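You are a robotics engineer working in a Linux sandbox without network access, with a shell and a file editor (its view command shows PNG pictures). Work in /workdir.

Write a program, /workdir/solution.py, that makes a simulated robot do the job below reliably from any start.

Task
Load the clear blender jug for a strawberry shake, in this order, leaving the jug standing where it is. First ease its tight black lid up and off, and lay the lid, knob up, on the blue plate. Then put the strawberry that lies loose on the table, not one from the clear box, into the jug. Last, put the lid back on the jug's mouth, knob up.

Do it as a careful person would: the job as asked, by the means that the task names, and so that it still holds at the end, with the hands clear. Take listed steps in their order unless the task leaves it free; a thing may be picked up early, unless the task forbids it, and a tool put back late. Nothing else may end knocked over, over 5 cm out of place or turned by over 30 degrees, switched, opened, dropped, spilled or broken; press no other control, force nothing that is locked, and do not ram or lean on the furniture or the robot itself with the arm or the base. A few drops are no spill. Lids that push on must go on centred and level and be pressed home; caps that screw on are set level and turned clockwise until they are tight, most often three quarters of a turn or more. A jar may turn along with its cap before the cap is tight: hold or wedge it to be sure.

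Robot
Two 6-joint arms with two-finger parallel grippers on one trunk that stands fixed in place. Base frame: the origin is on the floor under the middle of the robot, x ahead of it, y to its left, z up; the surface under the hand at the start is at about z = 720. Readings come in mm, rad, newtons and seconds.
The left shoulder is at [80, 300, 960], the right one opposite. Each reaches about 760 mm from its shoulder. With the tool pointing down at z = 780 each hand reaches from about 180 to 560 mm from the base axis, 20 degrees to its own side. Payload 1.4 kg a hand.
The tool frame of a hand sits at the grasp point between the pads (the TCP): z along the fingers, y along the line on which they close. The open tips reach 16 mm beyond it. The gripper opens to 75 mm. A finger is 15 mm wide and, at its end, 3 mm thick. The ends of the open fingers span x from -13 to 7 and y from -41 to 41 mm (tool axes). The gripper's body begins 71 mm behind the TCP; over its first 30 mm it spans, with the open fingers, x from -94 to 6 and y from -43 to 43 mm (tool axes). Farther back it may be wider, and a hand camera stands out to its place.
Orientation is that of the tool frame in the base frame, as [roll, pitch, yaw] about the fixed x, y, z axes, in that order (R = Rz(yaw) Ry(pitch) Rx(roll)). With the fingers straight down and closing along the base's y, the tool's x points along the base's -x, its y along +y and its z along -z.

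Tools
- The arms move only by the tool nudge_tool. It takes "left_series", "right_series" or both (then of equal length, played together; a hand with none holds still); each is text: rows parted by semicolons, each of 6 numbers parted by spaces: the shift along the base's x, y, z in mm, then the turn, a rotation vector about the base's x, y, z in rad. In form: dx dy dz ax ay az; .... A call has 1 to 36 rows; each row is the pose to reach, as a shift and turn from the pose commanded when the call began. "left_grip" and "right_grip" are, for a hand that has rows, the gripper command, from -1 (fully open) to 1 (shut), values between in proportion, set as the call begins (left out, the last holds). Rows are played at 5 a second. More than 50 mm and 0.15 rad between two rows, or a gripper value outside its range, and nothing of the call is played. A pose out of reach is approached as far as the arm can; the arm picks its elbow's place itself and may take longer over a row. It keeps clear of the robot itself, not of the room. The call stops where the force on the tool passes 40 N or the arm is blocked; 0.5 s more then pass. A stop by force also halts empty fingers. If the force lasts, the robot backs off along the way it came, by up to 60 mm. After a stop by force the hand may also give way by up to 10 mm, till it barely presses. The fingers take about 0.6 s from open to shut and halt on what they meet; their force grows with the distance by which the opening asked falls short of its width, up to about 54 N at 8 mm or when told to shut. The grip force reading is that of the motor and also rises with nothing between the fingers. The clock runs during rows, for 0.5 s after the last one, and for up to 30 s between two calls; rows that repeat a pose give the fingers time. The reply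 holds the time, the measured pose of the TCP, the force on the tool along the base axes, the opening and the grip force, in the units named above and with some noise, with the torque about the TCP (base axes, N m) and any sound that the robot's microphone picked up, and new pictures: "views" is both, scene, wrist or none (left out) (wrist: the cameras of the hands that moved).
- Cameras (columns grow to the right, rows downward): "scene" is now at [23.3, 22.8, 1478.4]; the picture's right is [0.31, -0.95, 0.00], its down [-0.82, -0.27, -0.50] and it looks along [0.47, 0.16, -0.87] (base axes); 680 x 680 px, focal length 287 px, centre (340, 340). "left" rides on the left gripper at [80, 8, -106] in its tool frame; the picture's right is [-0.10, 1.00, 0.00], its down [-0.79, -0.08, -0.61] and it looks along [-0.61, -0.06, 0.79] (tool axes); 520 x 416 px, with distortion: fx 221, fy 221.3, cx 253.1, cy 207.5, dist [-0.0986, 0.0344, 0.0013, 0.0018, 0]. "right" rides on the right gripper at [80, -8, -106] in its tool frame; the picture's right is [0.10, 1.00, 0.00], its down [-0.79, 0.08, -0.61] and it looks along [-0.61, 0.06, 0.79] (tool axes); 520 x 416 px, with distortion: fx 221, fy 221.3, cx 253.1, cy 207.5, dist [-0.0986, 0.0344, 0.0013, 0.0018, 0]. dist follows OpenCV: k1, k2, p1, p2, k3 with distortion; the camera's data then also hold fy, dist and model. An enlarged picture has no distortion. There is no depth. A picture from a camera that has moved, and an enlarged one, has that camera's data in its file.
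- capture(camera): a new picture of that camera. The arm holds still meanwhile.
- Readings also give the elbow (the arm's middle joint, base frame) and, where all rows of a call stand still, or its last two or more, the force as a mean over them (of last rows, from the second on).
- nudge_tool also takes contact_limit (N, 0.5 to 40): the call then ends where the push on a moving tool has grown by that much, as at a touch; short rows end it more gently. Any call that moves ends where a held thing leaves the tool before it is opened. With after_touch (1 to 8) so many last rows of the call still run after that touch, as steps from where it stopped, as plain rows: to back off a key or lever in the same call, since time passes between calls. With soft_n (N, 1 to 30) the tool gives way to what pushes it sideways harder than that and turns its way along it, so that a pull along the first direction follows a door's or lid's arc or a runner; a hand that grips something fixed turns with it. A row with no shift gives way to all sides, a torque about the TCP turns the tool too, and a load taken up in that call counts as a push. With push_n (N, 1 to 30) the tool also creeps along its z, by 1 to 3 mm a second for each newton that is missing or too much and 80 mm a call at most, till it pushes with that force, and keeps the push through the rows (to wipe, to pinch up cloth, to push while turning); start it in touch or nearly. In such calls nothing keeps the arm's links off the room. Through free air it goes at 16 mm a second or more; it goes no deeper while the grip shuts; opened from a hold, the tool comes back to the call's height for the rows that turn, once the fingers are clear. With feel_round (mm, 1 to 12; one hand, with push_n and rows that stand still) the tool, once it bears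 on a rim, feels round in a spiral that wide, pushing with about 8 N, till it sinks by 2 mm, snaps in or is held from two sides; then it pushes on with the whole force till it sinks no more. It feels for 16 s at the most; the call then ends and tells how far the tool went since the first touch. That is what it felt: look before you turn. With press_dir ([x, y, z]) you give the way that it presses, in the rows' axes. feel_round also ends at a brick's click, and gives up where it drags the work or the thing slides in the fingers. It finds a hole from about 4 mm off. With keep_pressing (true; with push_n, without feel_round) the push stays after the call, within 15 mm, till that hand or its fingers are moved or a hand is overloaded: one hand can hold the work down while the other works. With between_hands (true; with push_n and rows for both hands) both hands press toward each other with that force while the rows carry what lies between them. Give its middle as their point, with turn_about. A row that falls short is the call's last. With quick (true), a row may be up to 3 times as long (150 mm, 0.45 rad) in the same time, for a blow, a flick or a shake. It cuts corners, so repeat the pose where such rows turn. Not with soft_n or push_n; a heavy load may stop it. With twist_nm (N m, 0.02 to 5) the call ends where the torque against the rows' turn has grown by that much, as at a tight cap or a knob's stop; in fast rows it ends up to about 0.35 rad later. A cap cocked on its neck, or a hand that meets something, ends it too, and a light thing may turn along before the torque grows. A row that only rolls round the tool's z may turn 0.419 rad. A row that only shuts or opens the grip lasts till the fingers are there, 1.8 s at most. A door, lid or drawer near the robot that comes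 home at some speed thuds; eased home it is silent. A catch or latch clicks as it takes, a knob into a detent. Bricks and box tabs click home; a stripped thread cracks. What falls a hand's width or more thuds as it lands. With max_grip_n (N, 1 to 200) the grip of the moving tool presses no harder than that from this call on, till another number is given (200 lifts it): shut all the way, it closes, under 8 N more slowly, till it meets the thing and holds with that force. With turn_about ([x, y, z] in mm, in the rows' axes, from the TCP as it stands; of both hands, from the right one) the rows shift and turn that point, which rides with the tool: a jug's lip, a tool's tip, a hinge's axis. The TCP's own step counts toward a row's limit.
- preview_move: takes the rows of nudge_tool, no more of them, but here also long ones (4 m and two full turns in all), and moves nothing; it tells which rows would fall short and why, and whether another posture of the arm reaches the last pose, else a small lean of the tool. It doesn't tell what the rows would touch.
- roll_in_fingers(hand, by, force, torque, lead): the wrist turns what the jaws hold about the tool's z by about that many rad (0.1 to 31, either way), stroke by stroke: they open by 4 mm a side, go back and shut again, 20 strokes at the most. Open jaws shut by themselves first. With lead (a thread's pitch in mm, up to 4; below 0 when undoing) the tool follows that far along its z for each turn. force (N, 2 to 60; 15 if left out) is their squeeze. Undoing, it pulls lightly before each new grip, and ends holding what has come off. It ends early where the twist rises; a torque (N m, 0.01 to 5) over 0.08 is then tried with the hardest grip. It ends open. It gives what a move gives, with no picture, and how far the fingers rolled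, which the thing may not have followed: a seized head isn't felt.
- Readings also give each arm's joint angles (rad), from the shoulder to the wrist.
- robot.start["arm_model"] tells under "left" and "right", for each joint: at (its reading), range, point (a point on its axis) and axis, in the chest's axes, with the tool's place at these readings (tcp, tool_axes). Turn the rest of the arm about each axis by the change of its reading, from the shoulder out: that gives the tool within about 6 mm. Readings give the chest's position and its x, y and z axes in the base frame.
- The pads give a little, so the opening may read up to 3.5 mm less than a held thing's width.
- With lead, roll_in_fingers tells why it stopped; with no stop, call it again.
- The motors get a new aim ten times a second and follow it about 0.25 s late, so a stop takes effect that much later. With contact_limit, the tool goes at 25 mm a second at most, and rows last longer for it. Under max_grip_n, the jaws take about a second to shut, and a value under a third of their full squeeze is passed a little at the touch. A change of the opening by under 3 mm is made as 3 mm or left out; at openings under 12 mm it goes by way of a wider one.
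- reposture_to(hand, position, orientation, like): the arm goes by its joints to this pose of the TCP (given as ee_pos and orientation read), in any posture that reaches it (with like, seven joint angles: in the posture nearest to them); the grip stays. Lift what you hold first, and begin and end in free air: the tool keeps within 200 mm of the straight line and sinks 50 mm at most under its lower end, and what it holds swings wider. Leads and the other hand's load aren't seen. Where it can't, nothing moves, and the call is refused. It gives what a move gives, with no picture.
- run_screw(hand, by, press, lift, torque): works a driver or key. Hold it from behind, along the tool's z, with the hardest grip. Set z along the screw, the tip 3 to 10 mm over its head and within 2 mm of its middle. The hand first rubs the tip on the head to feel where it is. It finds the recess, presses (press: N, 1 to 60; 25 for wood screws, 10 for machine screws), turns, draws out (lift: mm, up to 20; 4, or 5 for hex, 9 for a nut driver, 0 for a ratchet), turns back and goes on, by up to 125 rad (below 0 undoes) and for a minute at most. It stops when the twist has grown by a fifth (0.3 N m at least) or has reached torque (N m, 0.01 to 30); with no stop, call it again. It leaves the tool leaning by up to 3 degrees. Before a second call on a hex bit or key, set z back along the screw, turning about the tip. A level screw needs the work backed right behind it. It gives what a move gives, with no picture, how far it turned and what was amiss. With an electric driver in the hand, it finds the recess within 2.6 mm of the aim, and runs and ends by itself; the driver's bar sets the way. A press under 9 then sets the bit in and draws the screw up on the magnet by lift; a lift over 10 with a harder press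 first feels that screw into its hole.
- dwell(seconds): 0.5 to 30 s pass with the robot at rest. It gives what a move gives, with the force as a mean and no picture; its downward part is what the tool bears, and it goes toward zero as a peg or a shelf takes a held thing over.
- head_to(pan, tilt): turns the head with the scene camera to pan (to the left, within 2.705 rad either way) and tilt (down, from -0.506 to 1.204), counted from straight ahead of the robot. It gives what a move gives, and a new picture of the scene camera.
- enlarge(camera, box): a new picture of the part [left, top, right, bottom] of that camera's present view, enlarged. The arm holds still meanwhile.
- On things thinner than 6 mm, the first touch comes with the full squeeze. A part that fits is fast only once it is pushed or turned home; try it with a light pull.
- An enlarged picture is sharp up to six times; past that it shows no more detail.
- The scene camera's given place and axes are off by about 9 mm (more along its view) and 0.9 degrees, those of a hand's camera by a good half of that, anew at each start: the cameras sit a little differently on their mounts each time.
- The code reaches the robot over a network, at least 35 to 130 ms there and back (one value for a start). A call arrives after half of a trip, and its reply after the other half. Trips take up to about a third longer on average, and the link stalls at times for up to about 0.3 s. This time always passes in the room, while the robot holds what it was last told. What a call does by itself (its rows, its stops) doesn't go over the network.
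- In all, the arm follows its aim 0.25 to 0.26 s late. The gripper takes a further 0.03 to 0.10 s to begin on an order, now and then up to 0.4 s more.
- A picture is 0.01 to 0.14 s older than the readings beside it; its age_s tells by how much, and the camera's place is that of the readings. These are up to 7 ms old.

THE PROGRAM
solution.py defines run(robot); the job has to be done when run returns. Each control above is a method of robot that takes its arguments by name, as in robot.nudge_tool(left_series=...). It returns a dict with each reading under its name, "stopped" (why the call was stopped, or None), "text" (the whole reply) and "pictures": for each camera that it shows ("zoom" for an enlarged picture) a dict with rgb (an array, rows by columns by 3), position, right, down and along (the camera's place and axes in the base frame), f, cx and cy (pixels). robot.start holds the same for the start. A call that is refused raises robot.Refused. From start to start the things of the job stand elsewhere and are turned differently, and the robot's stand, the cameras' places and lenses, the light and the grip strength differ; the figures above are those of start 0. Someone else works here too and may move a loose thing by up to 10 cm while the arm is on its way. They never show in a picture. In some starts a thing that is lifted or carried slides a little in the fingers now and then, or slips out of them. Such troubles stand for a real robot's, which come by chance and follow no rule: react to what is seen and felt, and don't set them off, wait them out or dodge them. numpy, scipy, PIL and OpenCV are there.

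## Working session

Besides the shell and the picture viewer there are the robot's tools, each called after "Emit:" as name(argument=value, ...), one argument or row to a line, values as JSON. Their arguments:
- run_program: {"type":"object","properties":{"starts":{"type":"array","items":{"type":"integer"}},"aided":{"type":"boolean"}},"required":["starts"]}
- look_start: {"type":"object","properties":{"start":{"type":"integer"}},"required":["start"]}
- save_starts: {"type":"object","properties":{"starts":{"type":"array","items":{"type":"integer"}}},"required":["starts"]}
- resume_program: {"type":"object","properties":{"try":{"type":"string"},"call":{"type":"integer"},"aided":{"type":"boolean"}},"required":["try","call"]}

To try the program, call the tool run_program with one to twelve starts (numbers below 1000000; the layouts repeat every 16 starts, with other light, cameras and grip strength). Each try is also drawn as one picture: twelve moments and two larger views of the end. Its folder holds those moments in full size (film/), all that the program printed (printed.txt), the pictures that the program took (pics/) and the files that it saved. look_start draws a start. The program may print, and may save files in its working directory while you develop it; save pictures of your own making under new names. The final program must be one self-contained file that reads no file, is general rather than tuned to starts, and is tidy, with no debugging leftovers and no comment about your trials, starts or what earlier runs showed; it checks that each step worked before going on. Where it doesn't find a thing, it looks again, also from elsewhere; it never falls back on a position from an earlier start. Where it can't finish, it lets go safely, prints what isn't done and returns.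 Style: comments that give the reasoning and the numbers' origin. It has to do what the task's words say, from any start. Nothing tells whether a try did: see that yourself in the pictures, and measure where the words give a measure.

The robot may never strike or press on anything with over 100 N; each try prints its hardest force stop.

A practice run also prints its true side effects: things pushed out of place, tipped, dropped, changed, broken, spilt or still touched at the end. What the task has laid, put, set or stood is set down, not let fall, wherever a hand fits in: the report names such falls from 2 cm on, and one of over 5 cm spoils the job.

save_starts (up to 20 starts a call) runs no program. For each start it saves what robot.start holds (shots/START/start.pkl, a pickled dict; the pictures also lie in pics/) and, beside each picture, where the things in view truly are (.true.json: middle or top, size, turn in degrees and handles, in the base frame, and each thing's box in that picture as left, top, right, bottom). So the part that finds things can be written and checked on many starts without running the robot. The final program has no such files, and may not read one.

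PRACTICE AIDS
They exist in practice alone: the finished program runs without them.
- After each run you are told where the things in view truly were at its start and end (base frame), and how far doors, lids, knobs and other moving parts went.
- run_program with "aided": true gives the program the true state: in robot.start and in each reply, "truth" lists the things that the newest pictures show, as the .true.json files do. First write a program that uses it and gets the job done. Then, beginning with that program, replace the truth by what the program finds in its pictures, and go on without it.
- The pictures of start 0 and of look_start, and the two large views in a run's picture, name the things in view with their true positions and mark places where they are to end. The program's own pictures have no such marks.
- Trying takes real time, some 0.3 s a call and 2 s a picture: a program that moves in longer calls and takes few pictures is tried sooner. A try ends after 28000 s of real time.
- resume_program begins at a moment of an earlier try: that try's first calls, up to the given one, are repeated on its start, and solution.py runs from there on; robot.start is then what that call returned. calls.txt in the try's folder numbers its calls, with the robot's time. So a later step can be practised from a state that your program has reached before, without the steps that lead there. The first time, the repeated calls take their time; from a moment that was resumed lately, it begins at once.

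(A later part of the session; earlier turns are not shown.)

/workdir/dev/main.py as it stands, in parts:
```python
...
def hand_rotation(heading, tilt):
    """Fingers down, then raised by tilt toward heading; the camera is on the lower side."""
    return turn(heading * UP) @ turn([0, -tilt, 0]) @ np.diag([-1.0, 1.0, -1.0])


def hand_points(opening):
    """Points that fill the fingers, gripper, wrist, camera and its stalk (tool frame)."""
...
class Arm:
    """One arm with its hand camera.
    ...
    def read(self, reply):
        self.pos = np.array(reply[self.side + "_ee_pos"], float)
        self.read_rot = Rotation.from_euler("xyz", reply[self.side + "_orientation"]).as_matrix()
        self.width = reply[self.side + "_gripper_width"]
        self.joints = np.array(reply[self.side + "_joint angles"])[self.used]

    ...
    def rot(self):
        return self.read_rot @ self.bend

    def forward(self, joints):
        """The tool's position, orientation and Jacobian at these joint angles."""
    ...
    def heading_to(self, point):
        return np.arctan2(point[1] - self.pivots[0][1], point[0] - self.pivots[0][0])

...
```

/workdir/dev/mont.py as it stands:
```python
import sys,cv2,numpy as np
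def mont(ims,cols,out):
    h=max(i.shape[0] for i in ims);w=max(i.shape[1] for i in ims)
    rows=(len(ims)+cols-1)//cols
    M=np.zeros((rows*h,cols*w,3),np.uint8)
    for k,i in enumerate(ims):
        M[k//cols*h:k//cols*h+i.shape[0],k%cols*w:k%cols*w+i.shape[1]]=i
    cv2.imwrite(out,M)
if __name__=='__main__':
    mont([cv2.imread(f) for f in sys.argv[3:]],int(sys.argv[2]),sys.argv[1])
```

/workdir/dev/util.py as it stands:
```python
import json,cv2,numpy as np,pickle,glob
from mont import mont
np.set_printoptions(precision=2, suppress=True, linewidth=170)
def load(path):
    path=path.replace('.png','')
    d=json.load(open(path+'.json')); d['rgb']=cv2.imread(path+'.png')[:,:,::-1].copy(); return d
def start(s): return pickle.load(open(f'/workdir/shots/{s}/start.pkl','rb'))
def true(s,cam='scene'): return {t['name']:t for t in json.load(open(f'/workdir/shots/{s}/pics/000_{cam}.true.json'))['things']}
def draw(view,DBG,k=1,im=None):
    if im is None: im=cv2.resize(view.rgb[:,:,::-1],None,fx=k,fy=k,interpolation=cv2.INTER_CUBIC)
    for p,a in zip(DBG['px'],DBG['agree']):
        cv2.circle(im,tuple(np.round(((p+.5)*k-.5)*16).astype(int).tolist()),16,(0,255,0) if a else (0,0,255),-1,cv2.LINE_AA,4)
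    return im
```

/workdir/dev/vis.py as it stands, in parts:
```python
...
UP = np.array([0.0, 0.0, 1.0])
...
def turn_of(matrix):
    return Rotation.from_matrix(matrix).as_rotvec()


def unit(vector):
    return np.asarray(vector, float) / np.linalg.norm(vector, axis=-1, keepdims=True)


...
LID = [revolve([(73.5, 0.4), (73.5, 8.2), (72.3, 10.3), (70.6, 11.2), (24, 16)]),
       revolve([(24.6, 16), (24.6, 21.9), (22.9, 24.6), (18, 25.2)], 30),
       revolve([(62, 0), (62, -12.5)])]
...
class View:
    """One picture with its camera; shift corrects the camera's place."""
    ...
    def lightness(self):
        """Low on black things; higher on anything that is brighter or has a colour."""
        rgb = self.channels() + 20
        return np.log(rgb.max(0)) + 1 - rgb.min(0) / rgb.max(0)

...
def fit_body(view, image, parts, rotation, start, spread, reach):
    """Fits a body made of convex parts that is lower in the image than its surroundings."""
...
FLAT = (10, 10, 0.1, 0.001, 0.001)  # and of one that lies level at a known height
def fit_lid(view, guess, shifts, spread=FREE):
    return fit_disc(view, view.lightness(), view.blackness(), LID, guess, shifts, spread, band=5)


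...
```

```bash
cd /workdir && cat runs/012_start5/log.txt | cut -c1-200; cat dev/t.py; nproc
```

```text
camera left [-1.   0.1  1.1] 0.97
     #1 left hand out of reach, approached as far as the arm can: row 5 (row 5: joint 4 at its end (1 is at the shoulder); short by 6.0 mm and 0.0 rad)
left t 1.60 pos [ 396.2  302.6 1007.4] by [  0.   0. 129.] f [-4.9  0.5 -3.4] w 75.00 
left t 3.20 pos [ 260.5  401.8 1019. ] by [-136.2   97.4    7.6] f [3.9 0.3 3.8] w 75.00 
camera right [-9.   1.4 15.5] 0.97
     #3 right hand out of reach, approached as far as the arm can: row 5 (row 5: joint 4 at its end (1 is at the shoulder); short by 7.0 mm and 0.0 rad)
right t 4.90 pos [ 399.5 -303.6 1010.5] by [  0.    0.  130.4] f [-5.7 -0.7 -3.4] w 75.00 
right t 6.50 pos [ 262.3 -398.8 1014.6] by [-139.5  -96.4    4.5] f [ 4.4 -0.9  3.8] w 75.00 
  #5 capture scene | lid [580, 0, 932] t0 y-90 | plate [435, 322, 730] t0 y54 | strawberry [422, -108, 742] t0 y147 | jug [580, -25, 823] t0 y-90
  #6 enlarge scene | lid [580, 0, 932] t0 y-90 | plate [435, 322, 730] t0 y54 | strawberry [422, -108, 742] t0 y147 | jug [580, -25, 823] t0 y-90
find lid [587.1   1.2 925. ] [572.7   1.4 937.6] [-0.8  0. ] 0.93
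  #7 capture scene | lid [580, 0, 932] t0 y-90 | plate [435, 322, 730] t0 y54 | strawberry [422, -108, 742] t0 y147 | jug [580, -25, 823] t0 y-90
  #8 enlarge scene | lid [580, 0, 932] t0 y-90 | plate [435, 322, 730] t0 y54 | strawberry [422, -108, 742] t0 y147 | jug [580, -25, 823] t0 y-90
find plate [418.5 316.7 720. ] [419.  317.2 720. ] 0.67
  #9 enlarge scene | lid [580, 0, 932] t0 y-90 | plate [435, 322, 730] t0 y54 | strawberry [422, -108, 742] t0 y147 | jug [580, -25, 823] t0 y-90
seat [572.7   1.4 925. ] [-0.8  0. ] foot [571.7  -0.9 720. ] 0.88
right t 12.00 pos [ 542.3  -17.1 1020.6] by [283.7 384.5   0.4] f [3.9 1.  2.5] w 75.00 
  #11 capture right | lid [580, 0, 932] t0 y-90 | plate [435, 322, 730] t0 y54 | strawberry [422, -108, 742] t0 y147 | jug [580, -25, 823] t0 y-90
hover [581.8   8.  935.7] [ 0.6 -2.9] 1.00
gauge right [4.8 5.7 8.6] [-0.7  2.8  0.7]
right t 13.00 pos [ 545.   -13.6 1005.4] by [ 3.7  2.8 -5.6] f [6.4 4.1 2.5] w 75.00 
right t 16.20 pos [ 260.3 -397.4 1019.7] by [-285.  -386.4    9.6] f [ 0.1  0.7 -1.2] w 75.00 
left t 20.10 pos [ 546.3   19.  1015.3] by [ 285.4 -384.8   -4. ] f [-6.   3.8 -2.2] w 75.00 
  #15 capture left | lid [580, 0, 932] t0 y-90 | plate [435, 322, 730] t0 y54 | strawberry [422, -108, 742] t0 y147 | jug [580, -25, 823] t0 y-90
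hover [581.7  -3.4 925. ] [ 0.7 -0.1] 0.99
gauge left [ 8.9 -5.9  0.2] [ 0.4 -0.2 -0.4]
left t 21.20 pos [ 546.4   15.9 1015. ] by [-0.4 -2.  -0.3] f [-5.9  3.9 -2.7] w 75.00 
left t 22.20 pos [ 554.7   10.8 1014.9] by [ 8.4 -4.7  0. ] f [-5.5  3.2 -2.4] w 75.00 
  #18 capture left | lid [580, 0, 932] t0 y-90 | plate [435, 322, 730] t0 y54 | strawberry [422, -108, 742] t0 y147 | jug [580, -25, 823] t0 y-90
hover [581.6  -4.1 925.5] [-0.1 -0.1] 0.98
left t 24.40 pos [574.6  -1.4 983. ] by [ 21.6 -11.7 -32.1] f [-3.8  2.8 -0.1] w 75.00 
  #20 capture left | lid [580, 0, 932] t0 y-90 | plate [435, 322, 730] t0 y54 | strawberry [422, -108, 742] t0 y147 | jug [580, -25, 823] t0 y-90
near [581.1  -3.5 926.2] [-0.  -0.1] 0.94 miss [-1.4 -0.9 23.4]
left t 25.80 pos [577.3  -2.9 963.3] by [  1.3   1.  -13.5] f [ 4.2 -2.8  1. ] w 75.00 
  #22 capture left | lid [580, 0, 932] t0 y-90 | plate [435, 322, 730] t0 y54 | strawberry [422, -108, 742] t0 y147 | jug [580, -25, 823] t0 y-90
near [581.2  -3.2 927. ] [ 0.1 -0.2] 0.93 miss [ 1.3 -2.6  3. ]
left t 27.00 pos [576.5  -1.1 958.7] by [-1.4  2.7 -3. ] f [ 6.4 -4.   2.3] w 75.00 
  #24 capture left | lid [580, 0, 932] t0 y-90 | plate [435, 322, 730] t0 y54 | strawberry [422, -108, 742] t0 y147 | jug [580, -25, 823] t0 y-90
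near [581.3  -3.2 926.9] [ 0.1 -0.3] 0.85 miss [ 0.5 -0.9 -1.5]
left t 28.90 pos [576.5  -0.9 958.4] by [0. 0. 0.] f [ 2.2 -0.9  0.3] w 51.10 
  #26 capture left | lid [579, -1, 932] t0 y-90 | plate [435, 322, 730] t0 y54 | strawberry [422, -108, 742] t0 y147 | jug [580, -25, 823] t0 y-90
held [581.1  -3.7 927.1] [ 0.1 -0.3] 0.90 slid [-0.2 -0.4  0.2] [-0.1  0. ]
left t 30.30 pos [573.2   1.6 963.8] by [ 0.1  0.  10. ] f [-3.9  2.5 -3.6] w 51.10 
left t 31.50 pos [577.4  -1.4 983. ] by [ 3.4 -2.5  9.9] f [-8.7  4.1 -2.9] w 51.10 
  #29 enlarge scene | lid [580, -2, 957] t0 y-90 | plate [435, 322, 730] t0 y54 | strawberry [422, -108, 742] t0 y147 | jug [580, -25, 823] t0 y-90
ease [-0.1 -0.   0. ] 0.86 0.88
left t 32.70 pos [ 576.9   -0.7 1014. ] by [-0.9  0.3 32. ] f [-12.3   7.   -5.8] w 51.10 
left t 35.70 pos [ 423.2  311.1 1010.9] by [-154.7  312.8   -0.6] f [6.2 0.1 1.2] w 51.10 
left t 37.90 pos [419.1 312.2 825.7] by [  -1.     1.  -188.5] f [-0.6  0.1  1.1] w 51.10 
  #33 capture left | lid [423, 311, 803] t1 y-58 | plate [435, 322, 730] t0 y54 | strawberry [422, -108, 742] t0 y147 | jug [580, -25, 823] t0 y-90
held [424.1 311.7 794.1] [0.2 0.5] 0.90 slid [-0.1 -0.5 -0.3] [0.2 0.3]
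  #34 enlarge scene | lid [423, 311, 803] t1 y-58 | plate [435, 322, 730] t0 y54 | strawberry [422, -108, 742] t0 y147 | jug [580, -25, 823] t0 y-90
plate [419.2 317.5 720. ] 0.58
head lid [409.4 308.8 792.7] [-1.2 -0.3] 0.62 offset [14.7  2.8  1.4] was [ 8.4 -5.1  2.1]
left t 39.80 pos [424.9 320.  788.2] by [  9.6   8.8 -35.8] f [-4.9 -2.   2. ] w 51.10 
left t 41.00 pos [429.2 321.7 780.8] by [ 3.8  1.  -6.1] f [-3.  -0.7  2.6] w 51.10 
lower [0.6 0.6 8.9] [-0.2 -0.2] 0.00
left t 42.20 pos [430.6 321.8 775.2] by [-0.5 -0.7 -6. ] f [-2.2 -1.6  3.3] w 51.10 
lower [2.1 0.7 3.3] [-0.2 -0.3] 0.00
left t 43.20 pos [432.  321.  774.2] by [-1.9 -0.8 -4.3] f [0.1 1.1 1.5] w 51.10 
lower [3.7 0.1 2.3] [ 0.1 -0.7] 0.00
left t 44.20 pos [427.2 321.  768.4] by [-7.7 -0.4 -6.7] f [0.1 0.5 1.1] w 51.10 
lower [-1.8  0.2 -3.6] [0.2 0.5] 1.50
left t 45.20 pos [430.7 322.6 768.7] by [ 1.5 -0.  -3.1] f [-2.2  0.   2.2] w 51.10 
lower [ 2.3  1.8 -3.2] [ 0.2 -0.5] 0.00
left t 46.20 pos [430.4 322.1 768.3] by [-7.7 -0.4 -6.6] f [-2.3 -0.8  5.5] w 51.10 
lower [ 1.9  1.3 -3.6] [ 0.3 -0.4] 1.50
left t 47.20 pos [430.  321.1 768.1] by [-7.6 -0.4 -6.6] f [ 0.2 -0.1  7.1] w 51.10 
lower [ 1.6  0.3 -3.8] [ 0.3 -0.5] 3.00
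left t 48.20 pos [430.4 321.2 768.4] by [7.7 0.4 6.6] f [-2.7 -0.7  4.2] w 51.10 
left t 49.80 pos [429.7 321.3 767.4] by [0. 0. 0.] f [-1.3 -0.3  2.5] w 75.00 
left t 53.00 pos [410.6 310.4 997.7] by [ -7.5  -9.2 246. ] f [-0.7  0.3 -2.6] w 75.00 
left t 53.80 pos [ 421.9  311.7 1018.9] by [11.6  1.7 15.7] f [-2.9  1.5 -3.6] w 75.00 
left t 55.40 pos [ 257.6  397.8 1014.7] by [-161.9   88.3   -3.9] f [ 1.3 -1.5 -1.2] w 75.00 
  #48 capture scene | lid [435, 322, 746] t0 y-58 | plate [435, 322, 730] t0 y54 | strawberry [422, -108, 742] t0 y147 | jug [580, -25, 823] t0 y-90
  #49 enlarge scene | lid [435, 322, 746] t0 y-58 | plate [435, 322, 730] t0 y54 | strawberry [422, -108, 742] t0 y147 | jug [580, -25, 823] t0 y-90
find lid [417.9 315.7 739. ] [410.8 311.  745.7] [ 1.  -5.2] 0.82
  #50 capture scene | lid [435, 322, 746] t0 y-58 | plate [435, 322, 730] t0 y54 | strawberry [422, -108, 742] t0 y147 | jug [580, -25, 823] t0 y-90
  #51 enlarge scene | lid [435, 322, 746] t0 y-58 | plate [435, 322, 730] t0 y54 | strawberry [422, -108, 742] t0 y147 | jug [580, -25, 823] t0 y-90
find plate [418.3 316.7 720. ] [419.  317.3 720. ] 0.67
  #52 enlarge scene | lid [435, 322, 746] t0 y-58 | plate [435, 322, 730] t0 y54 | strawberry [422, -108, 742] t0 y147 | jug [580, -25, 823] t0 y-90
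foot [0.1 0.1 0. ] 0.78 0.88
handle -90.00
  #53 capture scene | lid [435, 322, 746] t0 y-58 | plate [435, 322, 730] t0 y54 | strawberry [422, -108, 742] t0 y147 | jug [580, -25, 823] t0 y-90
  #54 enlarge scene | lid [435, 322, 746] t0 y-58 | plate [435, 322, 730] t0 y54 | strawberry [422, -108, 742] t0 y147 | jug [580, -25, 823] t0 y-90
in jug 0 
  #55 enlarge scene | lid [435, 322, 746] t0 y-58 | plate [435, 322, 730] t0 y54 | strawberry [422, -108, 742] t0 y147 | jug [580, -25, 823] t0 y-90
find berry [ 417.1 -112.   742. ] [ 412.  -108.8  740.3] [146.5   4. ] 0.64
plan right [ 0.  0. -1.] -0.00 [ 0.2  0.1 -1. ]
right t 60.30 pos [ 413.8 -102.7  997.7] by [154.  296.  -21.1] f [-6.2 -4.5 -3.4] w 70.10 
right t 62.90 pos [ 413.9 -101.9  833.7] by [   0.5    1.3 -166.9] f [-8.1 -3.4  0.6] w 70.10 
  #58 capture right | lid [435, 322, 746] t0 y-58 | plate [435, 322, 730] t0 y54 | strawberry [422, -108, 742] t0 y147 | jug [580, -25, 823] t0 y-90
see berry [409.8 -90.6 749.9] [148.2   1. ] 0.98
right t 64.60 pos [410.7 -87.4 797.3] by [ -6.4  12.8 -36.8] f [-0.2 -0.4  1.9] w 70.10 
  #60 capture right | lid [435, 322, 746] t0 y-58 | plate [435, 322, 730] t0 y54 | strawberry [422, -108, 742] t0 y147 | jug [580, -25, 823] t0 y-90
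see berry [410.9 -90.5 744.7] [146.8   5.2] 0.98
miss [ 2.2  1.5 50.6]
right t 66.80 pos [407.1 -87.6 746. ] by [ -2.2  -1.5 -50.6] f [-4.4 -3.3  2.4] w 70.10 
  #62 capture right | lid [435, 322, 746] t0 y-58 | plate [435, 322, 730] t0 y54 | strawberry [422, -108, 742] t0 y147 | jug [580, -25, 823] t0 y-90
see berry [408.4 -91.  744.6] [146.4   8.5] 0.76
miss [ 1.1  1.7 -0.6]
right t 70.40 pos [407.8 -87.8 745.3] by [0. 0. 0.] f [-1.2 -1.6  1.6] w 41.50 
right t 72.60 pos [402.2 -91.1 813.1] by [ 0.  0. 80.] f [ 1.  -0.2 -3.3] w 41.90 
right t 73.60 pos [407.6 -87.8 826.5] by [ 5.6  3.3 12.2] f [ 0.  -0.1 -2.2] w 41.90 
release 15 40.00 0.00 0
right t 78.20 pos [ 417.8 -100.   998.8] by [  6.7 -13.6 172.1] f [-4.2 -1.8 -5.1] w 41.90 
right t 81.00 pos [579.    5.2 995.9] by [159.7 107.1 -10.2] f [-10.5  -6.1  -4.4] w 41.90 
right t 82.60 pos [576.5   8.9 953. ] by [ -1.5   1.9 -32.3] f [6.8 3.9 1.3] w 41.90 
right t 84.00 pos [577.2   6.4 927.8] by [  1.   -1.8 -24.4] f [10.6  4.7  1.1] w 41.90 
right t 85.20 pos [577.3   6.6 919.1] by [ 0.3  0.7 -9.2] f [6.3 3.6 0.7] w 41.90 
release miss [-0.2 -0.5  0.5]
     #71 heard: thud
right t 86.80 pos [577.5   6.1 919. ] by [0. 0. 0.] f [ 3.1  1.7 -1.1] w 55.80 
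right t 88.10 pos [ 579.5    7.  1005.1] by [ 0.   1.  69.6] f [-12.3  -7.2  -6.1] w 55.80 
right t 88.90 pos [577.8   7.3 989.9] by [ -2.    0.1 -16.5] f [ 0.2  0.1 -0.2] w 55.80 
right t 92.10 pos [ 261.7 -400.  1006.6] by [-317.8 -407.3   25.1] f [ 3.1 -0.1  2.3] w 75.00 
  #75 enlarge scene | lid [435, 322, 746] t0 y-58 | plate [435, 322, 730] t0 y54 | strawberry [565, -14, 775] t93 y55 | jug [580, -25, 823] t0 y-90
in jug 0.71 [ -20.4  -14.6 -148. ]
  #76 capture scene | lid [435, 322, 746] t0 y-58 | plate [435, 322, 730] t0 y54 | strawberry [565, -14, 775] t93 y55 | jug [580, -25, 823] t0 y-90
  #77 enlarge scene | lid [435, 322, 746] t0 y-58 | plate [435, 322, 730] t0 y54 | strawberry [565, -14, 775] t93 y55 | jug [580, -25, 823] t0 y-90
find lid [417.9 315.7 739. ] [411.1 311.2 745.1] [ 1.1 -5.2] 0.81
  #78 enlarge scene | lid [435, 322, 746] t0 y-58 | plate [435, 322, 730] t0 y54 | strawberry [565, -14, 775] t93 y55 | jug [580, -25, 823] t0 y-90
foot [ 0. -0.  0.] 0.84 0.88
left t 95.40 pos [ 391.8  308.2 1018.5] by [130.9 -92.2   0.3] f [-0.8  1.2  1.3] w 75.00 
left t 97.60 pos [391.8 303.7 836.6] by [  -3.3   -2.6 -183.9] f [-0.3  1.   1.7] w 75.00 
  #81 capture left | lid [435, 322, 746] t0 y-58 | plate [435, 322, 730] t0 y54 | strawberry [565, -14, 775] t93 y55 | jug [580, -25, 823] t0 y-90
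hover [437.9 322.  735.3] [0.6 0.6] 0.92
left t 100.40 pos [429.6 322.5 790.3] by [ 40.8  17.6 -43.9] f [-3.  -0.4  2. ] w 75.00 
  #83 capture left | lid [435, 322, 746] t0 y-58 | plate [435, 322, 730] t0 y54 | strawberry [565, -14, 775] t93 y55 | jug [580, -25, 823] t0 y-90
near [436.7 322.4 735.6] [0.9 0.5] 0.83 miss [-1.7  0.9 21.2]
left t 101.80 pos [433.8 321.9 781.1] by [  1.5  -0.9 -11.3] f [ 0.4 -0.4  3.2] w 75.00 
  #85 capture left | lid [435, 322, 746] t0 y-58 | plate [435, 322, 730] t0 y54 | strawberry [565, -14, 775] t93 y55 | jug [580, -25, 823] t0 y-90
near [437.1 321.5 736. ] [0.9 0.9] 0.74 miss [ 2.2  1.2 11.8]
left t 103.10 pos [430.3 322.3 768.2] by [ -2.1  -1.  -11.7] f [-1.2 -0.2  2.5] w 75.00 
  #87 capture left | lid [435, 322, 746] t0 y-58 | plate [435, 322, 730] t0 y54 | strawberry [565, -14, 775] t93 y55 | jug [580, -25, 823] t0 y-90
near [436.5 320.7 735.8] [1.1 0.6] 0.63 miss [-0.6  2.3 -1.1]
left t 104.90 pos [430.6 322.8 768.5] by [0. 0. 0.] f [-0.7  0.1  1.7] w 51.10 
  #89 capture left | lid [435, 323, 746] t0 y-58 | plate [435, 322, 730] t0 y54 | strawberry [565, -14, 775] t93 y55 | jug [580, -25, 823] t0 y-90
held [436.4 322.3 735.9] [1.1 0.5] 0.71 slid [-0.1  1.6  0.1] [ 0.1 -0. ]
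left t 106.30 pos [425.8 321.6 770.3] by [-0.3  0.7  9.9] f [ 1.3  0.  -4.3] w 51.10 
left t 107.50 pos [428.  323.2 778.4] by [4.5 1.9 9.9] f [ 3.6  0.1 -5.7] w 51.10 
left t 108.70 pos [429.8 323.3 786.7] by [2.3 0.3 9.9] f [-1.8 -0.4 -4.5] w 51.10 
left t 111.70 pos [ 436.3  324.4 1011. ] by [  0.5  -1.  228.3] f [-1.3 -0.1 -4.5] w 51.10 
left t 115.10 pos [ 575.1    1.9 1023.9] by [ 140.3 -324.     3.6] f [ 6.1 -2.9  2.4] w 51.10 
  #95 capture left | lid [580, 2, 997] t1 y-88 | plate [435, 322, 730] t0 y54 | strawberry [565, -14, 775] t93 y55 | jug [580, -25, 823] t0 y-90
held [580.6  -1.6 991.6] [-0.8 -1.2] 0.81 slid [0.2 0.8 0.1] [-0.4  0. ]
left t 117.10 pos [577.6  -0.1 989.9] by [  1.2  -2.5 -32.3] f [-0.2 -0.2  0.2] w 51.10 
  #97 capture left | lid [581, 1, 963] t1 y-89 | plate [435, 322, 730] t0 y54 | strawberry [565, -14, 775] t93 y55 | jug [580, -25, 823] t0 y-90
held [582.3  -3.3 957.5] [0.1 0.3] 0.91 slid [ 0.1 -0.2  0.1] [ 0.  -0.1]
  #98 enlarge scene | lid [581, 1, 963] t1 y-89 | plate [435, 322, 730] t0 y54 | strawberry [565, -14, 775] t93 y55 | jug [580, -25, 823] t0 y-90
foot [-0. -0.  0.] 0.86 0.88
left t 118.80 pos [576.7   0.9 975.4] by [-1.4 -0.3 -6. ] f [13.6 -6.9  2.7] w 51.10 
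lower [-0.   1.5 15.8] [0.3 0.8] 0.00
left t 120.00 pos [575.4  -0.5 964.7] by [-0.5 -1.3 -6.1] f [ 9.2 -4.   0.7] w 51.10 
lower [-1.1  0.1  5.1] [0.3 0.4] 0.00
left t 121.20 pos [575.5  -0.8 960.8] by [ 0.8  0.1 -6.1] f [ 6.  -3.1  0.4] w 51.10 
lower [-0.7 -0.3  1.3] [ 0.2 -0.1] 0.00
left t 122.20 pos [576.6  -1.7 959.7] by [ 0.7  0.4 -3. ] f [ 7.9 -3.1  2.9] w 51.10 
lower [ 0.5 -1.3  0.2] [-0.  -0.3] 0.00
left t 123.40 pos [576.3   0.  959.9] by [ -5.    2.9 -12.2] f [10.5 -5.4  2.8] w 51.10 
lower [0.2 0.4 0.4] [-0.1 -0.3] 1.50
left t 124.60 pos [574.9  -1.  958.9] by [ -5.    2.9 -12.2] f [ 3.4 -1.3  2.1] w 51.10 
lower [-1.2 -0.6 -0.6] [ 0.  -0.2] 3.00
left t 125.90 pos [574.5  -0.9 958.5] by [ -5.    2.9 -12.1] f [ 3.1 -1.8  3.1] w 51.10 
lower [-1.7 -0.5 -1. ] [ 0.1 -0. ] 4.50
left t 127.10 pos [574.9   0.2 957.3] by [ -4.9   2.9 -12.1] f [ 2.2 -2.2  5.1] w 51.10 
lower [-1.4  0.7 -2.2] [0.1 0. ] 6.00
left t 128.30 pos [574.3  -0.4 957. ] by [ -5.    2.9 -12. ] f [-5.7  3.8  2.3] w 51.10 
lower [-2.   0.2 -2.5] [0.3 0.2] 7.50
left t 129.50 pos [574.6  -0.6 956.8] by [ -5.    2.9 -12. ] f [ 4.5 -1.6  9.8] w 51.10 
lower [-1.9  0.  -2.8] [0.4 0.4] 9.00
left t 132.50 pos [574.6  -0.6 959.3] by [ 24.6 -14.3  59.8] f [ 4.  -2.1  1.3] w 51.10 
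left t 134.90 pos [575.1   0.1 959.2] by [0. 0. 0.] f [ 0.3 -0.6 -0.6] w 75.00 
left t 136.10 pos [ 574.8    0.6 1020.4] by [ 1.5  0.3 55.4] f [-11.8   6.5  -5.5] w 75.00 
left t 139.30 pos [ 263.2  398.9 1009.9] by [-314.8  399.4   -5.4] f [3.4 0.3 2. ] w 75.00 
  #113 capture scene | lid [579, 1, 932] t0 y-89 | plate [435, 322, 730] t0 y54 | strawberry [565, -14, 775] t93 y56 | jug [580, -25, 823] t0 y-90
  #114 enlarge scene | lid [579, 1, 932] t0 y-89 | plate [435, 322, 730] t0 y54 | strawberry [565, -14, 775] t93 y56 | jug [580, -25, 823] t0 y-90
find lid [571.4   2.3 925. ] [571.4   2.  925.1] [-0.8  0.1] 0.93
  #115 enlarge scene | lid [579, 1, 932] t0 y-89 | plate [435, 322, 730] t0 y54 | strawberry [565, -14, 775] t93 y56 | jug [580, -25, 823] t0 y-90
foot [ 0.1 -0.   0. ] 0.90 0.88
end [-1.4  0.6  0.1] [0. 0.]
from util import *
exec(open('vis.py').read())
def LOG_OUTLINE(*a): pass
for n in (70,98,111,113):
    v=View(load(f'../runs/012_start1/pics/{n:03d}_right.png'))
    print(n,v.eye,[(p,round(s,2)) for p,s in red_spots(v,728) if s>.1])
    p=[p for p,s in red_spots(v,742) if s>.3 and p[0]<700][0]
    b,m=fit_berry(v,p,[0.1,-.4,.6],10); print('   ',b[:3],np.degrees(b[3:]),m)
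import collections
B=collections.defaultdict(list)
for d in glob.glob('../runs/01[12]_start*'):
    L=pickle.load(open(d+'/log.pkl','rb')); last={s:np.array(L[0][2][s+'_ee_pos']) for s in('left','right')}
    for n,k,r in L[1:]:
        if n!='nudge_tool': continue
        s='left' if 'left_series' in k else 'right'; tot=np.array(k[s+'_series'].split(';')[-1].split(),float); p=np.array(r[s+'_ee_pos'])
        if 'out of reach' not in r['text'] and np.linalg.norm(tot[:3])>14: B[round(r[s+'_joint angles'][3]*5)/5].append(np.linalg.norm(p-last[s]-tot[:3]))
        last[s]=p
for e in sorted(B): print(e,len(B[e]),np.percentile(B[e],[50,90,100]))
2
```

```bash
cd /workdir/dev && cat > t.py <<'EOF'
from util import *
exec(open('vis.py').read())
DBG={}
def LOG_OUTLINE(p,a): DBG['px']=p; DBG['agree']=a
import glob
ims=[]
for run,shift,rough in (('012_start5',-12.6,[417.9,315.7,739]),('012_start6',None,None)):
    zs=sorted(glob.glob(f'../runs/{run}/pics/*zoom.png'))
    print(run,[z[-12:-9] for z in zs])
    print([l for l in open(f'../runs/{run}/log.txt') if l.startswith('find lid')])
EOF
python3 t.py; python3 - <<'EOF'
import json,numpy as np
for s in range(16):
    T=json.load(open(f'/workdir/shots/{s}/pics/000_scene.true.json'))['things']
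    if s==0: print([(t['name'],t['size']) for t in T])
    d={t['name']:t for t in T}
    b=np.array(d['strawberry']['centre'])
    near=sorted((round(float(np.hypot(*(np.array(t['centre'])-b)[:2]))),t['name']) for t in T if t['name']!='strawberry')
    print(s,b.round(),int(d['strawberry']['yaw']),near[:3])
EOF
```

```text
012_start5 ['007', '009', '010', '034', '040', '058', '060', '061', '063', '064', '089', '091', '092', '116', '135', '136']
['find lid [587.1   1.2 925. ] [572.7   1.4 937.6] [-0.8  0. ] 0.93\n', 'find lid [417.9 315.7 739. ] [410.8 311.  745.7] [ 1.  -5.2] 0.82\n', 'find lid [417.9 315.7 739. ] [411.1 311.2 745.1] [ 1.1 -5.2] 0.81\n', 'find lid [571.4   2.3 925. ] [571.4   2.  925.1] [-0.8  0.1] 0.93\n']
012_start6 ['007', '009', '010', '036', '042', '057', '059', '060', '062', '063', '086', '088', '089', '112', '135', '136']
['find lid [414.8 -35.4 925. ] [417.7 -38.3 920.1] [0.6 0. ] 0.90\n', 'find lid [450.1 341.4 739. ] [436.1 331.6 754.5] [ 2.2 -5.2] 0.79\n', 'find lid [450.1 341.4 739. ] [436.6 331.9 753.6] [ 2.5 -5.1] 0.71\n', 'find lid [420.6 -39.1 925. ] [420.2 -40.8 925. ] [0.5 0.1] 0.93\n']Traceback (most recent call last):
  File "<stdin>", line 4, in <module>
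KeyError: 'size'
```

```bash
cd /workdir/dev && cat > t.py <<'EOF'
from util import *
exec(open('vis.py').read())
DBG={}
def LOG_OUTLINE(p,a): DBG['px']=p; DBG['agree']=a
import glob
ims=[]
for run,n,shift,rough in (('012_start5','058',-12.6,[417.9,315.7,739]),('012_start6','057',4.9,[450.1,341.4,739])):
    v=View(load(f'../runs/{run}/pics/{n}_zoom.png'),(0,0,shift))
    rough=np.r_[rough,0,0]
    al=np.arange(-40,41,4)[:,None]*unit(rough[:3]-v.eye)
    lid,m=fit_lid(v,rough,al); print(lid,m)
    fit_body(v,v.lightness(),LID,lid_rotation,lid,(.1,.1,.1,.001,.001),1); ims.append(draw(v,DBG)[120:560,120:560])
    lid,m=fit_lid(v,rough,np.zeros((1,3)),FLAT); print(lid,m);  ims.append(draw(v,DBG)[120:560,120:560])
    lid,m=fit_lid(v,lid,np.zeros((1,3))); print(lid,m);  ims.append(draw(v,DBG)[120:560,120:560])
mont(ims,3,'m.png')
EOF
python3 t.py; python3 - <<'EOF'
import json,numpy as np
for s in range(16):
    T=json.load(open(f'/workdir/shots/{s}/pics/000_scene.true.json'))['things']
    if s==0: print([(t['name'],t.get('size_mm')) for t in T], T[0])
    d={t['name']:t for t in T}
    b=np.array(d['strawberry']['centre'])
    near=sorted((round(float(np.hypot(*(np.array(t['centre'])-b)[:2]))),t['name']) for t in T if t['name']!='strawberry' and 'centre' in t)
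    print(s,b.round(),int(d['strawberry']['yaw']),near[:3])
EOF
```

```text
[411.06 311.24 745.13   0.02  -0.09] 0.8191489361702128
[418.26 315.16 739.     0.     0.  ] 0.5638297872340425
[411.07 311.23 745.13   0.02  -0.09] 0.8085106382978723
[435.42 331.05 755.63   0.04  -0.09] 0.7978723404255319
[450.46 341.17 739.     0.     0.  ] 0.7021276595744681
[444.21 336.03 744.91   0.07  -0.04] 0.6595744680851063
[('blender lid', None), ('side plate', None), ('strawberry', None), ('blender jug', None), ('dough ball', None), ('pastry board', None), ('cooling rack', None)] {'name': 'blender lid', 'centre': [430.0, 31.0, 932.0], 'size': [148.0, 144.0, 39.0], 'yaw': -164.0, 'tilt': 0, 'foot_top_z': [913.0, 952.0], 'handles': [[430.0, 31.0, 946.0]], 'box': [365, 286, 430, 341]}
0 [ 461. -255.  742.] -140 [(284, 'blender jug'), (288, 'blender lid'), (323, 'cooling rack')]
1 [ 615. -133.  742.] 8 [(204, 'blender lid'), (229, 'blender jug'), (453, 'pastry board')]
2 [ 520. -188.  742.] 99 [(240, 'blender jug'), (262, 'blender lid'), (545, 'pastry board')]
3 [ 544. -235.  742.] 26 [(193, 'blender lid'), (198, 'blender jug'), (430, 'side plate')]
4 [ 544. -308.  742.] 131 [(264, 'blender lid'), (272, 'blender jug'), (462, 'side plate')]
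5 [ 422. -108.  742.] 147 [(178, 'blender jug'), (191, 'blender lid'), (430, 'side plate')]
6 [ 414. -259.  742.] 38 [(205, 'blender jug'), (216, 'blender lid'), (370, 'cooling rack')]
7 [ 380. -167.  742.] -34 [(216, 'blender lid'), (228, 'blender jug'), (481, 'side plate')]
8 [ 507. -269.  742.] 27 [(283, 'blender lid'), (287, 'blender jug'), (555, 'pastry board')]
9 [ 462. -290.  742.] -171 [(168, 'blender jug'), (173, 'blender lid'), (460, 'side plate')]
10 [ 474. -351.  742.] 37 [(265, 'blender lid'), (266, 'blender jug'), (598, 'pastry board')]
11 [ 559. -233.  742.] -154 [(184, 'blender jug'), (184, 'blender lid'), (522, 'pastry board')]
12 [ 547. -236.  742.] 92 [(233, 'blender jug'), (247, 'blender lid'), (508, 'pastry board')]
13 [ 509. -174.  742.] -26 [(224, 'blender lid'), (248, 'blender jug'), (539, 'pastry board')]
14 [ 503. -352.  742.] -127 [(316, 'blender jug'), (341, 'blender lid'), (587, 'pastry board')]
15 [ 531. -216.  742.] 169 [(205, 'blender jug'), (224, 'blender lid'), (451, 'side plate')]
```

View /workdir/dev/m.png

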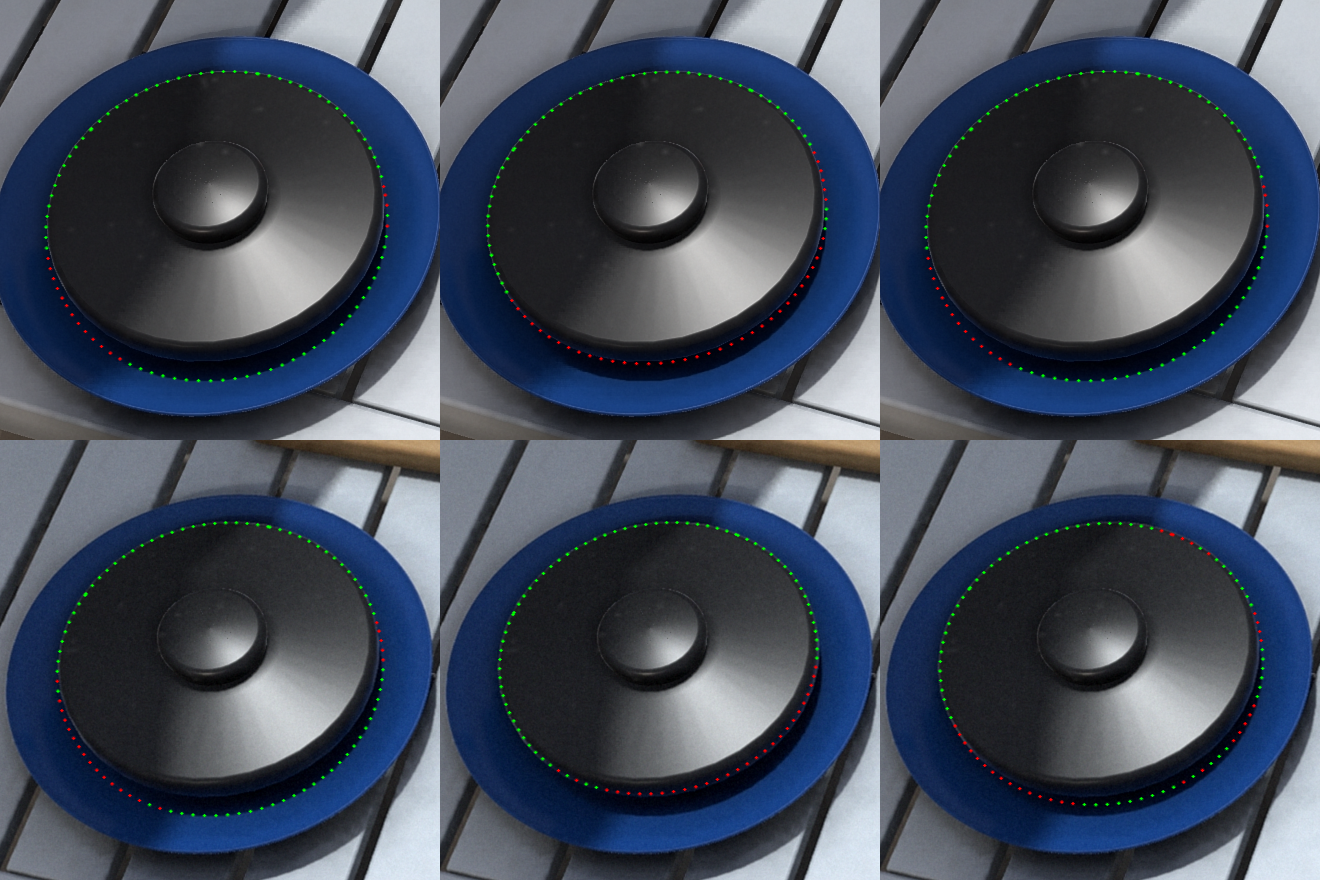

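```bash
cd /workdir/dev && cat t2.py; python3 - <<'EOF'
from util import *
s=start(1); m=s['arm_model']['right']
for k in m: print(k,np.array(m[k]).tolist())
EOF
```

```text
from util import *
exec(open('vis.py').read()); exec(open('main.py').read())
import re
def LOG(*a): pass
def fit_foot(view, guess, across):
    image=view.lightness()
    toward=np.arctan2(*(view.eye-guess)[1::-1])+np.radians(np.linspace(-80,80,50))
    out=np.c_[np.cos(toward),np.sin(toward),0*toward]
    places=guess+grid(across,across,2)
    band=np.maximum(*[sample(image,view.pixel(places[:,None]+51*out+h*UP)) for h in (4,12)])
    beyond=sample(image,view.pixel(places[:,None]+54*out))
    dark=np.clip((np.percentile(image,2)+0.8-band)/0.5,0,1)
    score=(np.clip((beyond-band)/0.3,0,1)*dark).mean(1)
    def place(v): return 51*out+[v[0],v[1],guess[2]]
    def outline(v):
        px=view.pixel(place(v)); n=unit(np.gradient(px,axis=0))[:,::-1]*[1,-1]
        return place,n*np.sign(np.sum(n*(px-px.mean(0))))
    v,ag=fit_edges(view,image,outline,places[np.argmax(score),:2],[5,5],(5,4,3,2),0.1)
    return np.r_[v,guess[2]],ag,score.max()
HANDLE=np.array([[r,0,z] for r,z in [(76,177),(86,177),(96,176),(105,168),(108,155),(107,140),(106,125),(105,110),(103,97),(95,86),(84,83),(74,83)]],float)
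def find_handle(view,foot):
    yaws=np.radians(np.arange(0,360,3)); dark=-cv2.GaussianBlur(view.lightness(),(0,0),5)
    sc=np.array([sample(dark,view.pixel(foot+HANDLE@turn(y*UP).T)[None]).mean() for y in yaws])
    k=np.argmax(cv2.GaussianBlur(np.tile(sc,3)[None],(0,0),1.0)[0,120:240])
    far=np.abs((yaws-yaws[k]+np.pi)%(2*np.pi)-np.pi)>0.5
    return yaws[k],sc[k],sc[far].max()
ims=[]
for d in sorted(glob.glob('../runs/01[01]_start*')):
    s=int(d.split('start')[1]); txt=open(d+('/log.txt' if '011' in d else '/printed.txt')).read()
    seat=np.array(re.search(r'seat \[(.*?)\]',txt).group(1).split(),float)
    zs=sorted(glob.glob(d+'/pics/*zoom.png')); zs=[zs[i] for i in ((0,2,5,6) if '011' in d else (0,1,2))]
    print(d[8:],'true yaw',true(s)['blender jug']['yaw'],end=': ')
    for i,z in enumerate(zs):
        v=View(load(z),(0,0,925-seat[2])); g=np.r_[seat[:2],720]
        f,ag,sc=fit_foot(v,g,12 if i==0 else 100); y,s1,s2=find_handle(v,g)
        print((f-g)[:2],'%.2f %.2f'%(ag,sc),'h%d %.2f/%.2f |'%(np.degrees(y),s1,s2) if ('011' in d and i==1) else '|',end=' ')
        if i==1:
            im=draw(v,DBG)
            for p in v.pixel(g+HANDLE@turn(y*UP).T): cv2.circle(im,tuple(p.astype(int).tolist()),2,(0,255,255),-1)
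            ims.append(im[130:,100:600])
    print()
mont(ims,5,'m.png')
at [-0.00471, 0.46792, 0.0, 1.62508, 1.05767, 1.57778, -0.00471]
range [[-2.58309, 3.01942], [-1.53589, 2.05949], [0.0, 0.0], [0.03491, 3.05433], [-1.53589, 1.53589], [0.03491, 3.10669], [-2.05949, 2.05949]]
point [[60.0, -300.0, -40.9], [80.0, -300.1, 0.0], [80.0, -300.1, 0.0], [199.1, -300.6, 235.6], [441.3, -301.8, 165.4], [480.2, -302.0, 91.1], [440.4, -302.0, 56.1]]
axis [[0.0, 0.0, 1.0], [0.0047, 1.0, 0.0], [0.0, 0.0, 0.0], [0.0047, 1.0, 0.0], [0.0047, 1.0, 0.0], [-1.0, 0.0047, 0.009], [-0.009, -0.007, -0.9999]]
slides [False, False, False, False, False, False, False]
tcp [395.2, -303.0, -74.5]
tool_axes [[-1.0, 0.0001, 0.009], [0.0, 1.0, -0.007], [-0.009, -0.007, -0.9999]]
```

```bash
cd /workdir/dev && cat > t.py <<'EOF'
from util import *
exec(open('vis.py').read()); exec(open('main.py').read())
def LOG(*a): pass
class R: pass
r=R(); r.start=start(1)
a=Arm(r,'right')
def ik(self,pos,rot):
    joints, scale = self.home.copy(), np.array([1, 1, 1, 200, 200, 200.0])
    for _ in range(60):
        at, facing, slopes = self.forward(joints)
        miss = np.r_[pos - at, turn_of(rot @ self.bend.T @ facing.T)] * scale
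        if np.linalg.norm(miss) < 0.5: return joints
        slopes = slopes * scale[:, None]
        step = np.linalg.solve(slopes.T @ slopes + 25 * np.eye(6), slopes.T @ miss)
        joints = np.clip(joints + step * min(1, 0.3 / np.abs(step).max()), *self.limits.T)
P=hand_points(70)
for xy in ((620,-132),(560,-233),(660,-132)):
  for t in (0,15,22,30,35,40,45):
    p=np.r_[xy,742.]; rot=hand_rotation(a.heading_to(p),np.radians(t))
    q=[ik(a,p+h*UP,rot) for h in (-15,0,80,248)]
    z=(P@rot.T)[:,2]
    print(xy,t,[None if j is None else round(j[2],2) for j in q],'low body',z[P[:,2]<-70].min().round())
for xy,side in (((630,50),'right'),((630,50),'left'),((630,-119),'left'),((580,0),'right')):
  a=Arm(r,side)
  for t in (30,36,42,45,50,55,60):
    p=np.r_[xy,925.]; rot=hand_rotation(a.heading_to(p),np.radians(t))
    q=[ik(a,p+h*UP,rot) for h in (0,35,105)]
    print(side,xy,t,[None if j is None else round(j[2],2) for j in q])
print([(s,np.round(true(s)['blender lid']['centre'][:2]).tolist()) for s in range(16)])
EOF
python3 t.py
```

```text
(620, -132) 0 [None, None, None, None] low body 71.0
(620, -132) 15 [None, None, None, None] low body 57.0
(620, -132) 22 [np.float64(0.37), np.float64(0.35), None, None] low body 42.0
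(620, -132) 30 [np.float64(0.97), np.float64(0.97), np.float64(0.87), None] low body 24.0
(620, -132) 35 [np.float64(1.16), np.float64(1.16), np.float64(1.09), None] low body 13.0
(620, -132) 40 [np.float64(1.31), np.float64(1.31), np.float64(1.26), np.float64(0.65)] low body 2.0
(620, -132) 45 [np.float64(1.43), np.float64(1.44), np.float64(1.41), np.float64(0.95)] low body -10.0
(560, -233) 0 [None, None, None, None] low body 71.0
(560, -233) 15 [np.float64(1.14), np.float64(1.13), np.float64(1.03), None] low body 57.0
(560, -233) 22 [np.float64(1.38), np.float64(1.37), np.float64(1.29), np.float64(0.51)] low body 42.0
(560, -233) 30 [np.float64(1.59), np.float64(1.59), np.float64(1.53), np.float64(1.0)] low body 24.0
(560, -233) 35 [np.float64(1.71), np.float64(1.71), np.float64(1.66), np.float64(1.2)] low body 13.0
(560, -233) 40 [np.float64(1.82), np.float64(1.82), np.float64(1.78), np.float64(1.36)] low body 2.0
(560, -233) 45 [np.float64(1.91), np.float64(1.91), np.float64(1.89), np.float64(1.51)] low body -10.0
(660, -132) 0 [None, None, None, None] low body 71.0
(660, -132) 15 [None, None, None, None] low body 57.0
(660, -132) 22 [None, None, None, None] low body 42.0
(660, -132) 30 [None, None, None, None] low body 24.0
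(660, -132) 35 [np.float64(0.72), np.float64(0.72), np.float64(0.59), None] low body 13.0
(660, -132) 40 [np.float64(0.97), np.float64(0.97), np.float64(0.91), None] low body 2.0
(660, -132) 45 [np.float64(1.14), np.float64(1.14), np.float64(1.11), None] low body -10.0
right (630, 50) 30 [None, None, None]
right (630, 50) 36 [None, None, None]
right (630, 50) 42 [None, None, None]
right (630, 50) 45 [None, None, None]
right (630, 50) 50 [np.float64(0.31), None, None]
right (630, 50) 55 [np.float64(0.79), np.float64(0.61), None]
right (630, 50) 60 [np.float64(1.01), np.float64(0.89), np.float64(0.35)]
left (630, 50) 30 [None, None, None]
left (630, 50) 36 [None, None, None]
left (630, 50) 42 [np.float64(0.66), None, None]
left (630, 50) 45 [np.float64(0.85), np.float64(0.65), None]
left (630, 50) 50 [np.float64(1.07), np.float64(0.94), np.float64(0.34)]
left (630, 50) 55 [np.float64(1.25), np.float64(1.14), np.float64(0.82)]
left (630, 50) 60 [np.float64(1.38), np.float64(1.3), np.float64(1.05)]
left (630, -119) 30 [None, None, None]
left (630, -119) 36 [None, None, None]
left (630, -119) 42 [None, None, None]
left (630, -119) 45 [None, None, None]
left (630, -119) 50 [None, None, None]
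left (630, -119) 55 [None, None, None]
left (630, -119) 60 [np.float64(0.32), None, None]
right (580, 0) 30 [None, None, None]
right (580, 0) 36 [np.float64(0.57), None, None]
right (580, 0) 42 [np.float64(0.95), np.float64(0.78), None]
right (580, 0) 45 [np.float64(1.08), np.float64(0.94), None]
right (580, 0) 50 [np.float64(1.26), np.float64(1.15), np.float64(0.79)]
right (580, 0) 55 [np.float64(1.4), np.float64(1.31), np.float64(1.04)]
right (580, 0) 60 [np.float64(1.53), np.float64(1.45), np.float64(1.22)]
[(0, [430.0, 31.0]), (1, [518.0, 47.0]), (2, [630.0, 50.0]), (3, [489.0, -50.0]), (4, [479.0, -52.0]), (5, [580.0, 0.0]), (6, [414.0, -43.0]), (7, [476.0, 27.0]), (8, [446.0, 7.0]), (9, [487.0, -119.0]), (10, [517.0, -90.0]), (11, [522.0, -53.0]), (12, [453.0, -8.0]), (13, [557.0, 45.0]), (14, [482.0, -12.0]), (15, [496.0, 5.0])]
```

```bash
cd /workdir/runs/012_start1/pics && python3 ../../../dev/mont.py /workdir/dev/m.png 3 070_right.png 111_right.png 113_right.png && ls ../film | head -20
```

```text
00_0s.png
01_7s.png
02_25s.png
03_49s.png
04_58s.png
05_72s.png
06_85s.png
07_104s.png
08_117s.png
09_137s.png
10_155s.png
11_173s.png
```

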